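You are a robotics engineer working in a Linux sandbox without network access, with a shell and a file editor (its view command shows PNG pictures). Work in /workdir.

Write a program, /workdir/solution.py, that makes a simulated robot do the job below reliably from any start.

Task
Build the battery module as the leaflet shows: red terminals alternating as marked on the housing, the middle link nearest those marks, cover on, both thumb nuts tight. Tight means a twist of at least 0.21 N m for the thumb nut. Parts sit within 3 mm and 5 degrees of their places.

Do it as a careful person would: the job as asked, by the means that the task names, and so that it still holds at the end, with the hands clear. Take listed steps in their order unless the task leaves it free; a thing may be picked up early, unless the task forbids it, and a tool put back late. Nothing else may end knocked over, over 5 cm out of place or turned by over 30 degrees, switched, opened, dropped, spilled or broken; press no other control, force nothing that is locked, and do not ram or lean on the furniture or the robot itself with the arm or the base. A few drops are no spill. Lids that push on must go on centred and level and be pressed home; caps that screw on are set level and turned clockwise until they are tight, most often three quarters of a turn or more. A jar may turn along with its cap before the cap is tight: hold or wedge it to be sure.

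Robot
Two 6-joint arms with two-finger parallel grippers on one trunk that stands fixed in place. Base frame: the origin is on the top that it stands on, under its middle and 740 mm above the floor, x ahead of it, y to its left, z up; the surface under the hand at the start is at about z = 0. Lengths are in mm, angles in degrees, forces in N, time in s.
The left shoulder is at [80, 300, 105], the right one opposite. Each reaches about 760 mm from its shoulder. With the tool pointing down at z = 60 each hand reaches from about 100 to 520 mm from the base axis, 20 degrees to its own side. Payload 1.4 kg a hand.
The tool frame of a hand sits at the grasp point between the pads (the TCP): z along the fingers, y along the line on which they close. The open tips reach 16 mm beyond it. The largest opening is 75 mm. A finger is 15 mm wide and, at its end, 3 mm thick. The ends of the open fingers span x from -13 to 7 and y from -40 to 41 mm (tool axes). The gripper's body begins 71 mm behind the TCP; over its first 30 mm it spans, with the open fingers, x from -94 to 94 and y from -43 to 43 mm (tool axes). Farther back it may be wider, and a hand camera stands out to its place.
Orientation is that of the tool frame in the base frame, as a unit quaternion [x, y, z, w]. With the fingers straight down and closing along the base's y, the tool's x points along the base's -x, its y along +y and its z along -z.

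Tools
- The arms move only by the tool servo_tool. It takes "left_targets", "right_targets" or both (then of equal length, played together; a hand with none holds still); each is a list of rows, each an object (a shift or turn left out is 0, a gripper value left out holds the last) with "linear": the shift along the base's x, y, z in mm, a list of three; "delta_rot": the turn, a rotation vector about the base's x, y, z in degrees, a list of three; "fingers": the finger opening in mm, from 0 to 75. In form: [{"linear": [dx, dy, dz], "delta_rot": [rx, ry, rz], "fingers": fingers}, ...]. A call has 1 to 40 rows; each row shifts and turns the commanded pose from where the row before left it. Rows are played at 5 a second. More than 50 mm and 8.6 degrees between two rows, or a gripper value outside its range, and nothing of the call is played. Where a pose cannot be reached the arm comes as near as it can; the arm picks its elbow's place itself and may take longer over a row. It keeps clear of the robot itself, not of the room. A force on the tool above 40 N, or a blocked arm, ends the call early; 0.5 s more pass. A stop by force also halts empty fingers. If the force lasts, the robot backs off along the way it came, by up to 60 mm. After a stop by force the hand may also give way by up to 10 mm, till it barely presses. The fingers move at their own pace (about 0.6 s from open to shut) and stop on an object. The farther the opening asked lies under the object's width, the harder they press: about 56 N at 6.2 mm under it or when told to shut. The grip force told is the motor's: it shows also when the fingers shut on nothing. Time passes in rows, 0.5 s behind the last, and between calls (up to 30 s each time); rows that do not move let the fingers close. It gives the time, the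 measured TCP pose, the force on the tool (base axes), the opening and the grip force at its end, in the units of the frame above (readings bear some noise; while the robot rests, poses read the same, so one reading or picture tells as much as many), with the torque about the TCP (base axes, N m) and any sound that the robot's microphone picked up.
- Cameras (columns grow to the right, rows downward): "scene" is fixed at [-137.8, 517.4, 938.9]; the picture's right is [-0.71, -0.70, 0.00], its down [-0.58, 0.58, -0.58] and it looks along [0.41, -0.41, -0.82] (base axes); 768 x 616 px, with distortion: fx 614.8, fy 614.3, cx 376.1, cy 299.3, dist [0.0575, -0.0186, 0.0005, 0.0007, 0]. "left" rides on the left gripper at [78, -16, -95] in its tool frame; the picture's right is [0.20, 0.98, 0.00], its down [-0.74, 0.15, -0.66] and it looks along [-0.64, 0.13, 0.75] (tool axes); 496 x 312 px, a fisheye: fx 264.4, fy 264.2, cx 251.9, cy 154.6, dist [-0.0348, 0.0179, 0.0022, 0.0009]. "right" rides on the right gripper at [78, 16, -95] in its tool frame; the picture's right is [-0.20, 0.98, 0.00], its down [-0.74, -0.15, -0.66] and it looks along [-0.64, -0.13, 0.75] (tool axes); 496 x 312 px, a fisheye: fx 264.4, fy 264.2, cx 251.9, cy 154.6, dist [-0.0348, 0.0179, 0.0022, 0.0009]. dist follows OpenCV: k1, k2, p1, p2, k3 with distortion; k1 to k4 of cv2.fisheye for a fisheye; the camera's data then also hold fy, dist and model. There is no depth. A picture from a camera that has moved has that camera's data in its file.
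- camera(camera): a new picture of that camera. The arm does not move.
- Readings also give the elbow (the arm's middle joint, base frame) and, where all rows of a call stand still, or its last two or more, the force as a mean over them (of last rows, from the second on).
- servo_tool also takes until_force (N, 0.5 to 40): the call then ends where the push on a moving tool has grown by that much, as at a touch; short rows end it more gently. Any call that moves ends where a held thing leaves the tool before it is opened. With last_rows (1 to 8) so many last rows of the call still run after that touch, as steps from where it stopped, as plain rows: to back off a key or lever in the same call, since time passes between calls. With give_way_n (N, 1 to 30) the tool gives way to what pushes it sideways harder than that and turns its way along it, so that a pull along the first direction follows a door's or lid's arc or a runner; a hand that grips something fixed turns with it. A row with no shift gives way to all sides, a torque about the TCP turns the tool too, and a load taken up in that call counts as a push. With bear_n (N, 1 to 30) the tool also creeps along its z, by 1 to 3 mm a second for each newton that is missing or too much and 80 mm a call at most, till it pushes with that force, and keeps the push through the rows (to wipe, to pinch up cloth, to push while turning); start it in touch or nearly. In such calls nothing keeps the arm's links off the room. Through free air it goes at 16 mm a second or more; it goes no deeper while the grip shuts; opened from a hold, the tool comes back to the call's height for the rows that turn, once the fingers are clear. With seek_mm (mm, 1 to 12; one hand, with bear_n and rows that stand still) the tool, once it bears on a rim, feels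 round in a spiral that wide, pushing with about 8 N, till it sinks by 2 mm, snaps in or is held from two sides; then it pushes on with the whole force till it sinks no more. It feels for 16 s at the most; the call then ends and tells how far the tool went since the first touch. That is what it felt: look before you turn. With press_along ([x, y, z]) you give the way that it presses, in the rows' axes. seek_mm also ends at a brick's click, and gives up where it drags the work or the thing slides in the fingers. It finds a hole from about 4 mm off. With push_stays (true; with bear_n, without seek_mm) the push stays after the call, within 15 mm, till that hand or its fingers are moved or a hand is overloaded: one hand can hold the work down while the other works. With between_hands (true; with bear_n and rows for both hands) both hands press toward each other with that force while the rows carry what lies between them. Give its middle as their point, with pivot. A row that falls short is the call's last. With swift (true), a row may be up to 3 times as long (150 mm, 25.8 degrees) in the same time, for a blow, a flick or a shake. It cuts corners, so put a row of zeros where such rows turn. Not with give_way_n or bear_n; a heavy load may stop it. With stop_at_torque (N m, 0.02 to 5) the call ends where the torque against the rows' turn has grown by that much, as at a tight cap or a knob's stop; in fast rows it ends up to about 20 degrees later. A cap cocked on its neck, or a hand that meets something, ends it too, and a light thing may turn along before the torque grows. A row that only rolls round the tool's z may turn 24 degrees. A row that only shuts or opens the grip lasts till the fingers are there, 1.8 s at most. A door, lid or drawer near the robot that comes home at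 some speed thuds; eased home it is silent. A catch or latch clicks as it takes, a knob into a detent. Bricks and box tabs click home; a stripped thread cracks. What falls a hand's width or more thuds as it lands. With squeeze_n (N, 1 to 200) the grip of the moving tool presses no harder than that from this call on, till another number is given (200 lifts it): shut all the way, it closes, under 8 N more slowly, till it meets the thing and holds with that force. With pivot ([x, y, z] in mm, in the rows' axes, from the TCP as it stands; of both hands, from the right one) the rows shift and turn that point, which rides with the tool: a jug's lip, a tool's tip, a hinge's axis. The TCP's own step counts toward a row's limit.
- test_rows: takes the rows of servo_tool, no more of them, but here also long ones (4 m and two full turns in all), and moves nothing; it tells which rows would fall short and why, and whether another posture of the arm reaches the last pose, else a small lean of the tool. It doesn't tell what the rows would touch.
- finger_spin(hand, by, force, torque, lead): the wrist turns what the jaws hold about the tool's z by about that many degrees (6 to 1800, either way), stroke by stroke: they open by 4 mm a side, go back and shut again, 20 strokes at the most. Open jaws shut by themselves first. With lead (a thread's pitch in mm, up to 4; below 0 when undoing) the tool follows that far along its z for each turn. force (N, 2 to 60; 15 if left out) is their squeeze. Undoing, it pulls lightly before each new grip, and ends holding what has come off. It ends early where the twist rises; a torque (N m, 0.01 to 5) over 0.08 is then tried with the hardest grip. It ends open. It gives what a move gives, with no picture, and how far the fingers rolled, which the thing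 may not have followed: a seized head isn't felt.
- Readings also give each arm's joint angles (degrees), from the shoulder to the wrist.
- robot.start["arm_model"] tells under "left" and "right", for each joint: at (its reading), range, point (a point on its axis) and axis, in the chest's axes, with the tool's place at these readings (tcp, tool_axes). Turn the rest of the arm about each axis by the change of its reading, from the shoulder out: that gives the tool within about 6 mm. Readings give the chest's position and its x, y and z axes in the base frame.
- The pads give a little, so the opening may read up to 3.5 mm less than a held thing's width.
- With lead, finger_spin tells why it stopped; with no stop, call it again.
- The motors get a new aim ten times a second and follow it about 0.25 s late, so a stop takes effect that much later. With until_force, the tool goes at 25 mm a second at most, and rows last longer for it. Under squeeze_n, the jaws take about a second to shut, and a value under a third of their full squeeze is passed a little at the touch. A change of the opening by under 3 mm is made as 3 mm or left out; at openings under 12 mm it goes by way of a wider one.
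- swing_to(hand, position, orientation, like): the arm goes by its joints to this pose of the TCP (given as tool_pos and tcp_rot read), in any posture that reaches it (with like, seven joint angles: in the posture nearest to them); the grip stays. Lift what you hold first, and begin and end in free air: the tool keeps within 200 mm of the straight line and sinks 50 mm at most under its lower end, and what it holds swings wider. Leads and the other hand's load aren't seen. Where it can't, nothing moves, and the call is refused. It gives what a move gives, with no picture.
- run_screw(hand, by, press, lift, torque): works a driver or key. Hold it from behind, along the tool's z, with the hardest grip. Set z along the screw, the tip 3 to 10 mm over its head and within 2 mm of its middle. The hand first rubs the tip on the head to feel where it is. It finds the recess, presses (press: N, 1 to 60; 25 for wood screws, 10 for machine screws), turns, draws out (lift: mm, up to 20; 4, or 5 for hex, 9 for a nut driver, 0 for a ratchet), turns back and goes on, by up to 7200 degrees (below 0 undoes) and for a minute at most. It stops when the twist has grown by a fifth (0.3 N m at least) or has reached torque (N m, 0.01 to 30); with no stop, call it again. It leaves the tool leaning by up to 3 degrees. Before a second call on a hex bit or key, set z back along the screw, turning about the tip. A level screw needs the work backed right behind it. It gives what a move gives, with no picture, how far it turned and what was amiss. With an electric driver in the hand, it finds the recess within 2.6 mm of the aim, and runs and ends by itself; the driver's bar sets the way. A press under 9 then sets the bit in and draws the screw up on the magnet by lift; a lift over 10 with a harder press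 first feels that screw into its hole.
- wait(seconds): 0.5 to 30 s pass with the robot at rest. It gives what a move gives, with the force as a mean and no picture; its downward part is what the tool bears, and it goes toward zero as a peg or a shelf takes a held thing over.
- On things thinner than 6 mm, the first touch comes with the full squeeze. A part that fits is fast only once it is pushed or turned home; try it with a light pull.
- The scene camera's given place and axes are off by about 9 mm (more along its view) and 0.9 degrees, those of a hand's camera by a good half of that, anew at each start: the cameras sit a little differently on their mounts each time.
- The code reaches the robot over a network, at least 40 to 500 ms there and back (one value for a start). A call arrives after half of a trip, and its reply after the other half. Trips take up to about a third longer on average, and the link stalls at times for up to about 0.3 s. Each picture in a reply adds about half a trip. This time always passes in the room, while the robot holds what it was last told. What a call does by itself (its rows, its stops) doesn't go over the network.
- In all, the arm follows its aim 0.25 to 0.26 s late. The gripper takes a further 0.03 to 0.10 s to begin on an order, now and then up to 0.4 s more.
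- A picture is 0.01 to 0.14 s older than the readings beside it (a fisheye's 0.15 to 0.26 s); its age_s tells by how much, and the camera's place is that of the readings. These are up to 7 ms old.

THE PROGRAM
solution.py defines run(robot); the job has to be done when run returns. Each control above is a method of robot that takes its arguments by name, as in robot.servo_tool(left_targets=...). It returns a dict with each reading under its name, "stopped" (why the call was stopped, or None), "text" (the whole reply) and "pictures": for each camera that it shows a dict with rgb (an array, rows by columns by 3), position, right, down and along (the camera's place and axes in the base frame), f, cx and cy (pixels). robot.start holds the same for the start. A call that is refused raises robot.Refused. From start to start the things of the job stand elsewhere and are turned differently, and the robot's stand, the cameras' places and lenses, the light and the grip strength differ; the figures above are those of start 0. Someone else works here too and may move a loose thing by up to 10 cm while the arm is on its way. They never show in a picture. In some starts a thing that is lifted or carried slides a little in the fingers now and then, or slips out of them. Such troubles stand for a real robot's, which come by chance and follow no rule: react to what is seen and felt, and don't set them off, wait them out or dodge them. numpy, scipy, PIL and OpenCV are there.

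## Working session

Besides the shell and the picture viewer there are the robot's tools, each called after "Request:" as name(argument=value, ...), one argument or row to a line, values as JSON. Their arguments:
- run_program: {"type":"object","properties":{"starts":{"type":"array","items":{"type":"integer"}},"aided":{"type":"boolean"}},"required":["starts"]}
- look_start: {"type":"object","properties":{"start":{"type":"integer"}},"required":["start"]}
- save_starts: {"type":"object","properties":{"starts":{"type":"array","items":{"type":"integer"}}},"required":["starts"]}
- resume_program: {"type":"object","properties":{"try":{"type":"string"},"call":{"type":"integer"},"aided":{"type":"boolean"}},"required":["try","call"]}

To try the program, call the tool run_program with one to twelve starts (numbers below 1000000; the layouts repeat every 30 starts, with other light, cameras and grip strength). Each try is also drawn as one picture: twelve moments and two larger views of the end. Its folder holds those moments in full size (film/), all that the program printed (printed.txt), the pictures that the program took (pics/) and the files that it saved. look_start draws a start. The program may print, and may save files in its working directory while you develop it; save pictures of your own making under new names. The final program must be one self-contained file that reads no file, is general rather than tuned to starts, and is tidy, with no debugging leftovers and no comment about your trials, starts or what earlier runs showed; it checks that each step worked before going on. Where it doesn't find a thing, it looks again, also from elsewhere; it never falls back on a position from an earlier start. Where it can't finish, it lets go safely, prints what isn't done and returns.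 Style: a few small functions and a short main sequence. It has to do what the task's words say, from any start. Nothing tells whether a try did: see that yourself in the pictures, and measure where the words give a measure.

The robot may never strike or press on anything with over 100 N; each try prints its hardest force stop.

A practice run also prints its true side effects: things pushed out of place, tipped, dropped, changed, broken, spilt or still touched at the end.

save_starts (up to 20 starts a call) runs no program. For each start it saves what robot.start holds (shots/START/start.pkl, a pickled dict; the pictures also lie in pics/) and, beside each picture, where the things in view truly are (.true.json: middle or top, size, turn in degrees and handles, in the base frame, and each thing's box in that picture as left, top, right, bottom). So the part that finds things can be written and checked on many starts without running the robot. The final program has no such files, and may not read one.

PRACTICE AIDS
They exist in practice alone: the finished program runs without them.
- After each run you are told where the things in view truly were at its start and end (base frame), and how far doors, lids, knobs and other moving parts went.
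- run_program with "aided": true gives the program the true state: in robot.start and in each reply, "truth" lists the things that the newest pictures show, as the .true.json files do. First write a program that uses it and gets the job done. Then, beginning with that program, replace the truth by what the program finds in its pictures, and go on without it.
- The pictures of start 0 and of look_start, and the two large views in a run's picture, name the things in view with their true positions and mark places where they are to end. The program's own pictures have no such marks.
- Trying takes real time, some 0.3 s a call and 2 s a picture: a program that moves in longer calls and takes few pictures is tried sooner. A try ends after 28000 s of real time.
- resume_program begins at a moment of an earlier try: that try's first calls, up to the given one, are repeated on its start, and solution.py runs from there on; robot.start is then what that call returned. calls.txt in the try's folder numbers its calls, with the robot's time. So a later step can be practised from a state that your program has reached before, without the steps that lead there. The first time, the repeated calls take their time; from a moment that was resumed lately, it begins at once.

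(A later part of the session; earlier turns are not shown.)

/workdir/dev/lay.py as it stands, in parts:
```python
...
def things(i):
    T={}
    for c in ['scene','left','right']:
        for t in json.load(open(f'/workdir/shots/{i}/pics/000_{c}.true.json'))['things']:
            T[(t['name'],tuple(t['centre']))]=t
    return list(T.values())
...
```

```bash
cd /workdir; cat src/f_plan.py src/g_find.py; cat dev/dv.py dev/spy.py dev/build.py dev/t13.py dev/x1.py
```

```text
# ---------------------------------------------------------------- planning

def gap(points, things, far=40):
    """The distance from each point to the nearest of the things, up to far."""
    gaps = np.full(len(points), float(far))
    for thing in things:
        local = carry(inv(thing.pose), points)
        near = np.flatnonzero(((local > thing.model.low - far) & (local < thing.model.high + far)).all(1))
        if len(near):
            gaps[near] = np.minimum(gaps[near], thing.model.distance(local[near]))
    return gaps


# ---------------------------------------------------------------- finding things

GRID = np.stack(np.meshgrid(np.arange(-200, 850, 6.), np.arange(-800, 800, 6.)), -1)
# Doubts are standard deviations of a step in the thing's own frame.
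STANDING = np.array([12, 12, 0, 0, 0, 12])
ROUGH_CAMERA = np.array([12, 12, 12, 3, 3, 3])
CAMERA_DOUBT = np.array([2, 2, 2, .4, .4, .4])
# How many there are, the colour and height by which they are spotted, and the turns to try.
WANTED = {'rack': (1, TAN, 70, range(0, 180, 10)), 'cell': (4, BLUE, 45, range(0, 360, 15)),
          'cover': (1, BLACK, 15, range(0, 180, 6)), 'link': (3, ORANGE, 11, range(0, 180, 15)),
          'nut': (2, BRASS, 10, [0])}


def vote(views, colour, height, scene):
    """For each spot of the grid: the share of views with that colour there, and how many see it."""
    points = np.dstack([GRID, np.full(GRID.shape[:2], height)])
    total = count = 0
    for view in views:
        pixels, free = view.sees(points, scene)
        total, count = total + free * sample(view.maps[colour], pixels), count + free
    return total / (count + .5), count


def peaks(votes, blur, floor):
    """The spots where the blurred votes peak, best first."""
    votes = cv2.GaussianBlur(votes, (0, 0), blur / 6)
    tops = (votes == cv2.dilate(votes, np.ones((7, 7)))) & (votes > floor)
    return GRID[tops][np.argsort(-votes[tops])]


def best_views(views, thing, scene, count=3):
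    """The views that show most of the thing's outline."""
    sizes = [len(Outline(view, thing, scene + [thing]).points) for view in views]
    return [views[k] for k in np.argsort(sizes)[::-1][:count] if sizes[k] > 8]


def agreement(results, item):
    """The share of outline points that agree, over the pairs of a fit with this view or thing."""
    good, count = np.sum([result for pair, result in results.items() if item in pair], axis=0)
    return good / (count + 8)


def refine(views, thing, scene, doubt=STANDING, reaches=(6, 4, 3, 2)):
    """Fits a thing to views that may each be a little off; returns its agreement."""
    poses = [view.pose for view in views]
    results = fit(views, [thing], scene + [thing], {thing: doubt, **dict.fromkeys(views, CAMERA_DOUBT / 3)}, reaches)
    for view, pose in zip(views, poses):
        view.pose = pose
    return agreement(results, thing)


def spot(kind, views, scene, count, area=True):
    """Up to that many new things of a kind that the views show within an area of the grid."""
    _, colour, height, turns = WANTED[kind]
    found = []
    for place in peaks(vote(views, colour, height, scene)[0] * area, 16 if kind == 'rack' else 6, .12)[:2 * count + 4]:
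        thing = Thing(kind, shift(*place))
        known = scene + [other for _, other in found]
        chosen = best_views(views, thing, known)
        if gap(shift(*place, height)[None, :3, 3], known)[0] < 8 or not chosen:
            continue
        scan(chosen, thing, known, 48 if kind == 'rack' else 18, turns, 17 if kind == 'rack' else 11)
        quality = refine(chosen, thing, known)
        print(kind, to_step(thing.pose)[[0, 1, 5]], round(quality, 2), len(chosen))
        if quality > .4:
            found.append((quality, thing))
    return [thing for _, thing in sorted(found, key=lambda pair: -pair[0])[:count]]


def spot_housing(views):
    """The housing, known by its amber clamps and red marks, or None."""
    marks = cv2.GaussianBlur(vote(views, RED, 34, [])[0], (0, 0), 8)
    clamps = cv2.GaussianBlur(vote(views, AMBER, 14, [])[0], (0, 0), 14)
    for place in peaks(marks * clamps, 6, 0)[:3]:
        for view in best_views(views, Thing('housing', shift(*place) @ turn(2, -90)), [], 4):
            housing, pose = Thing('housing', shift(*place)), view.pose
            scan([view], housing, [], 70, range(-170, 0, 10), 15)
            scan([view], housing, [], 12, range(-6, 7, 3), 7)
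            quality = agreement(fit([view], [housing], [housing], {view: ROUGH_CAMERA}, (12, 10, 8, 6, 4, 3, 2)), view)
            view.pose = pose
            print('housing', place, to_step(housing.pose)[[0, 1, 5]], round(quality, 2))
            if quality > .5:
                return housing
    return None


def spot_wall(views, housing):
    """The wall behind the bench: it stands where the green mat ends."""
    green, count = vote(views, TABLE, 0, [housing])
    behind = carry(inv(housing.pose), np.dstack([GRID, 0 * green]))[..., 1]
    mat = cv2.erode(((green > .5) & (count > 1)).astype(np.uint8), np.ones((3, 3))) > 0
    return Thing('wall', housing.pose @ shift(y=np.percentile(behind[mat], 99.8) + 6))


def spot_leaflet(views, housing):
    leaflet = Thing('leaflet', housing.pose @ shift(y=240))
    chosen = best_views(views, leaflet, [housing], 5)
    scan(chosen, leaflet, [housing], 130, range(-12, 13, 3), 33)
    quality = refine(chosen, leaflet, [housing])
    print('leaflet', to_step(leaflet.pose)[[0, 1, 5]], round(quality, 2))
    return leaflet if quality > .3 else None


def calibrate_mount(arm, views):
    """Finds where the camera sits on the hand from the outline of the fingers."""
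    steps = []
    for view in views:
        fingers = [Thing('finger', shift(y=sign * view.opening / 2), FINGERS[sign]) for sign in BOTH]
        pose, blockers, view.pose, view.blockers = view.pose, view.blockers, arm.mount, []
        results = fit([view], fingers, fingers, {view: np.array([5, 5, 5, .4, .4, .4])}, (24, 24, 16, 12, 8, 6, 4, 3, 2))
        steps.append((agreement(results, view), to_step(inv(arm.mount) @ view.pose)))
        view.pose, view.blockers = pose, blockers
    best = max(quality for quality, _ in steps)
    if best < .5:
        raise Trouble(f'the {arm.side} camera does not show its fingers')
    arm.mount = arm.mount @ to_pose(np.median([step for quality, step in steps if quality > best - .1], axis=0))


import build;exec(build.lib())
import pickle,sys,time,json
from mont import mont
from lay import things as truth
np.set_printoptions(precision=2,suppress=True,linewidth=220)
KIND={'small cell':'cell','cell link':'link','thumb nut':'nut','cell separator':'separator','module cover':'cover','slotted holder':'holder','module housing':'housing','leaflet':'leaflet'}
def tpose(t): return shift(*t['centre'][:2],0 if 'hous' in t['name'] else t['foot_top_z'][0])@turn(2,t['yaw'])
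def true_things(i): return [Thing(KIND[t['name']],tpose(t)) for t in truth(i%30)]
def draw(view,things,scene=None,k=2,gamma=.7):
    im=cv2.resize((np.clip(view.image[...,::-1],0,1)**gamma*255).astype(np.uint8),None,fx=k,fy=k,interpolation=cv2.INTER_CUBIC)
    for th in things:
        o=Outline(view,th,scene or things)
        for u,t in zip(o.pixels,o.tangents):
            p=(u+.5)*k-.5
            cv2.line(im,tuple(((p-t*k*.8)*16).astype(int)),tuple(((p+t*k*.8)*16).astype(int)),(255,0,255),1,cv2.LINE_AA,4)
    return im[::-1,::-1].copy() if view.fisheye else im
def load(path):
    L=pickle.load(open(path,'rb'))
    class R: start=L[0][2]
    A={s:Arm(R,s) for s in('left','right')};V=[]
    for n,k,r in L[1:]:
        if n=='camera':
            v=View(r['pictures'][k['camera']]);v.arm=a=A.get(k['camera']);v.state=[(x.angles,x.opening) for x in A.values()]
            if a: v.angles=a.angles;v.opening=a.opening;v.pose=a.tool()@a.mount
            v.blockers=[(m,inv(v.pose)@p) for x in A.values() for m,p in x.pieces(x.angles,x.opening) if not(x is a and m is CAMERA)]
            V.append(v)
        elif 'clock' in r:
            for a in A.values(): a.read(r)
    return list(A.values()),V
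import pickle,time
LOG=[]
np.set_printoptions(precision=2,suppress=True,linewidth=200)
class Spy:
    def __init__(s,robot): s.r=robot;s.start=robot.start;s.Refused=robot.Refused;LOG.append(('start',{},robot.start))
    def __getattr__(s,name):
        def call(**kw):
            r=getattr(s.r,name)(**kw);LOG.append((name,kw,r));return r
        return call
def save(): pickle.dump(LOG,open('log.pkl','wb'))
import glob,sys
def lib(): return ''.join(open(f).read() for f in sorted(glob.glob('/workdir/src/*.py')))
if __name__=='__main__':
    s=lib()
    for f in sys.argv[1:]: s+='\n\n'+open(f).read()
    open('/workdir/solution.py','w').write(s)
from dv import *
for st in map(int,sys.argv[1:]):
    print('== start',st);t0=time.time()
    A,V=load('../runs/007_start%d/log.pkl'%st);V=[V[k] for k in (0,2,3,4,5,8,9,10,11)]
    def repose():
        for v in V:
            if v.arm: v.pose=v.arm.tool(v.angles)@v.arm.mount
            v.blockers=[(m,inv(v.pose)@p) for x,s in zip(A,v.state) for m,p in x.pieces(*s) if not(x is v.arm and m is CAMERA)]
    for a in A: calibrate_mount(a,[v for v in V if v.arm is a])
    repose();print('t',time.time()-t0)
    H=spot_housing(V);print('t',time.time()-t0)
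    for rough in (1,0):
        for a in A: a.sightings=[]
        for v in V:
            n=len(Outline(v,H,[H]).points)
            if n<60: continue
            p=v.pose
            if rough: swivel(v,H,[H])
            q=agreement(fit([v],[H],[H],{v:ROUGH_CAMERA},(8,8,6,4,3,2)),v);print(v.arm and v.arm.side,n,round(q,2),to_step(inv(p)@v.pose))
            if q>.45 and v.arm: v.arm.sightings.append((v.angles,v.pose))
        for a in A:
            if a.sightings: a.calibrate(H.pose)
        repose()
    print('t',time.time()-t0)
    T=true_things(st);G=[t for t in T if t.kind=='housing'][0].pose@inv(H.pose)
    W=spot_wall(V,H);print('wall',(inv(H.pose)@W.pose)[1,3]);scene=[H,spot_leaflet(V,H),W]
    for kind in WANTED: scene+=spot(kind,V,scene,WANTED[kind][0])
    for t in scene:
        c=[to_step(inv(u.pose)@G@t.pose)[[0,1,5]] for u in T if u.kind==t.kind.replace('rack','holder')]
        if c: print(t.kind,min(c,key=lambda x:norm(x[:2])),end='; ')
    print('t',time.time()-t0)
def run(robot):
    robot=Spy(robot);t0=time.time()
    arms=[Arm(robot,s) for s in('left','right')]
    def perch(a,b,r=195,z=200,hd=0,tilt=15): return a.solve(shift(*a.base[:2,3])@turn(2,b*a.sign)@shift(r,0,z)@aim(hd*a.sign,tilt))
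    try:
        for a in arms:
            q=a.angles;up=q-(0,15,0,0,0,0)
            a.follow(a.sweep(up,perch(a,q[0]*a.sign),perch(a,70)))
        robot.camera(camera='scene')
        for a in arms:
            for b,hd in((70,0),(20,0),(-20,0),(-60,0),(-10,-50),(10,0)):
                q=perch(a,b,hd=hd);a.follow(a.sweep(q));e=a.angles-q
                robot.camera(camera=a.side)
                g=shift(*np.random.uniform(-2,2,3))@a.tool();es=[]
                if b in(20,-20):
                  for k in range(3): a.slide(g);es.append(to_step(inv(g)@a.tool()))
                  print(a.side,e,[(round(norm(x[:3]),1),round(norm(x[3:]),2)) for x in es])
            print(a.leads[1],a.leads[2])
    finally:
        save();print('real',time.time()-t0)
```

```bash
cd /workdir; cat dev/lay.py dev/mont.py dev/x2.py; python3 - <<'E'
import sys; sys.path.insert(0,'dev')
import os; os.chdir('dev')
from lay import things
for t in things(0): print(t)
E
```

```text
import json,pickle,numpy as np,cv2
def things(i):
    T={}
    for c in ['scene','left','right']:
        for t in json.load(open(f'/workdir/shots/{i}/pics/000_{c}.true.json'))['things']:
            T[(t['name'],tuple(t['centre']))]=t
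    return list(T.values())
if __name__=='__main__':
    from mont import mont
    ims=[]
    col={'small cell':(255,0,0),'cell separator':(0,150,150),'cell link':(0,120,255),'module cover':(150,150,150),'thumb nut':(0,200,200),'slotted holder':(90,90,90),'module housing':(0,0,0),'leaflet':(0,200,0)}
    for i in range(30):
        im=np.full((300,470,3),255,np.uint8)
        P=lambda x,y:(int(250-y/3),int(270-x/3))
        for y in (300,-300):
            cv2.circle(im,P(60,y),15,(0,0,255),1)
            cv2.circle(im,P(60,y),int(480/3),(200,200,255),1)
        cv2.circle(im,P(0,0),15,(0,0,255),1)
        for t in things(i):
            x,y,_=t['centre'];a=np.radians(t['yaw']);sx,sy,_=t['size']
            pts=[P(x+np.cos(a)*u*sx/2-np.sin(a)*v*sy/2,y+np.sin(a)*u*sx/2+np.cos(a)*v*sy/2) for u,v in [(1,1),(1,-1),(-1,-1),(-1,1)]]
            cv2.polylines(im,[np.array(pts)],True,col[t['name']],2)
        ims.append(im)
    mont(ims[:16],'l0.png',4,1,list(range(16)));mont(ims[16:],'l1.png',4,1,list(range(16,30)))
    for i in list(range(30))+[30,31]:
        print(i,[(t['name'][-7:],t['centre'][:2],t['yaw']) for t in things(i) if t['name'] in('module housing','slotted holder','leaflet','module cover')])
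    print({(t['name'],tuple(t['size'])) for i in range(40) for t in things(i)})
import cv2,sys,numpy as np
def mont(paths,out,cols,scale=1.0,labels=None):
    ims=[]
    for i,p in enumerate(paths):
        im=cv2.imread(p) if isinstance(p,str) else p
        im=cv2.resize(im,None,fx=scale,fy=scale,interpolation=cv2.INTER_AREA if scale<1 else cv2.INTER_CUBIC)
        if labels: cv2.putText(im,str(labels[i]),(5,18),0,0.6,(0,255,255),2)
        ims.append(im)
    h=max(i.shape[0] for i in ims);w=max(i.shape[1] for i in ims)
    rows=(len(ims)+cols-1)//cols
    M=np.zeros((rows*h,cols*w,3),np.uint8)
    for k,im in enumerate(ims):
        r,c=divmod(k,cols);M[r*h:r*h+im.shape[0],c*w:c*w+im.shape[1]]=im
    cv2.imwrite(out,M)
def run(robot):
    robot=Spy(robot);t0=time.time();rng=np.random.default_rng(0)
    a=Arm(robot,'left')
    def raw(qs,still=0):
        rows=[]
        for q in qs:
            g=a.base@chain(q)[-1];st=np.r_[g[:3,3]-a.command[:3,3],to_step(g@inv(a.command))[3:]];a.command=g
            n=int(max(norm(st[:3])/48,norm(st[3:])/8.2))+1
            rows+=[{'linear':list(st[:3]/n),'delta_rot':list(st[3:]/n)}]*n
        a.send(rows+[{}]*still)
    LAG=np.array([.5,1.05,-1,.75,.7,.6])
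    try:
        a.follow(a.sweep(a.angles-(0,15,0,0,0,0)))
        for p in ((430,200,190),(300,300,200)):
          q0=a.solve(shift(*p)@aim(0,30));a.follow(a.sweep(q0))
          for hi,lo,n,per in ((1.7,.5,24,1),(1.7,.5,12,1),(2.2,.6,16,1),(1.5,.5,10,2)):
            E=[];X=[]
            for k in range(7):
              q=q0+rng.uniform(-.5,.5,6);amp=np.linspace(hi,lo,n)[:,None]*LAG
              raw([q+x*(-1)**(i+k) for i,x in enumerate(amp) for _ in range(per)]+[q]);E.append(a.angles-q);X.append(a.tool()[:3,3]-a.tool(q)[:3,3])
            print(p[0],hi,lo,n,per,np.mean(E,0),np.std(E,0),np.std(X,0))
    finally:
        save();print('real',time.time()-t0)
{'name': 'small cell', 'centre': [134.0, 155.0, 54.0], 'size': [26.0, 56.0, 108.0], 'yaw': 142.0, 'tilt': 0, 'foot_top_z': [0.0, 108.0]}
{'name': 'small cell', 'centre': [282.0, 525.0, 54.0], 'size': [26.0, 56.0, 108.0], 'yaw': 6.0, 'tilt': 0, 'foot_top_z': [0.0, 108.0]}
{'name': 'small cell', 'centre': [491.0, 20.0, 54.0], 'size': [26.0, 56.0, 108.0], 'yaw': -24.0, 'tilt': 0, 'foot_top_z': [0.0, 108.0], 'box': [475, 94, 547, 170]}
{'name': 'small cell', 'centre': [347.0, 517.0, 54.0], 'size': [26.0, 56.0, 108.0], 'yaw': 37.0, 'tilt': 0, 'foot_top_z': [0.0, 108.0]}
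{'name': 'cell separator', 'centre': [473.0, -123.0, 55.0], 'size': [4.0, 56.0, 94.0], 'yaw': -100.0, 'tilt': 0, 'foot_top_z': [8.0, 102.0], 'box': [421, 101, 474, 198]}
{'name': 'cell link', 'centre': [175.0, -104.0, 9.0], 'size': [56.0, 17.0, 17.0], 'yaw': -78.0, 'tilt': 0, 'foot_top_z': [0.0, 17.0]}
{'name': 'cell separator', 'centre': [466.0, -165.0, 55.0], 'size': [4.0, 56.0, 94.0], 'yaw': -100.0, 'tilt': 0, 'foot_top_z': [8.0, 102.0], 'box': [385, 98, 439, 202]}
{'name': 'cell link', 'centre': [218.0, -160.0, 9.0], 'size': [56.0, 17.0, 17.0], 'yaw': 179.0, 'tilt': 0, 'foot_top_z': [0.0, 17.0], 'box': [354, -131, 389, -109]}
{'name': 'cell separator', 'centre': [458.0, -206.0, 55.0], 'size': [4.0, 56.0, 94.0], 'yaw': -100.0, 'tilt': 0, 'foot_top_z': [8.0, 102.0], 'box': [345, 96, 395, 192]}
{'name': 'cell link', 'centre': [266.0, -312.0, 9.0], 'size': [56.0, 17.0, 17.0], 'yaw': 105.0, 'tilt': 0, 'foot_top_z': [0.0, 17.0], 'box': [146, -96, 225, -40]}
{'name': 'module cover', 'centre': [237.0, 210.0, 13.0], 'size': [232.0, 58.0, 25.0], 'yaw': -79.0, 'tilt': 0, 'foot_top_z': [0.0, 25.0]}
{'name': 'thumb nut', 'centre': [405.0, 307.0, 8.0], 'size': [28.0, 28.0, 16.0], 'yaw': 102.0, 'tilt': 0, 'foot_top_z': [0.0, 16.0]}
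{'name': 'thumb nut', 'centre': [109.0, -101.0, 8.0], 'size': [28.0, 28.0, 16.0], 'yaw': 172.0, 'tilt': 0, 'foot_top_z': [0.0, 16.0]}
{'name': 'slotted holder', 'centre': [466.0, -165.0, 17.0], 'size': [124.0, 74.0, 34.0], 'yaw': -100.0, 'tilt': 0, 'foot_top_z': [0.0, 34.0], 'box': [321, 69, 444, 155]}
{'name': 'module housing', 'centre': [373.0, 100.0, 77.0], 'size': [240.0, 100.0, 142.0], 'yaw': -90.0, 'tilt': 0, 'foot_top_z': [6.0, 148.0], 'box': [451, -48, 545, 88]}
{'name': 'leaflet', 'centre': [640.0, 11.0, 133.0], 'size': [420.0, 193.0, 265.0], 'yaw': -90.0, 'tilt': 0, 'foot_top_z': [0.0, 265.0], 'box': [340, 105, 549, 404]}
```

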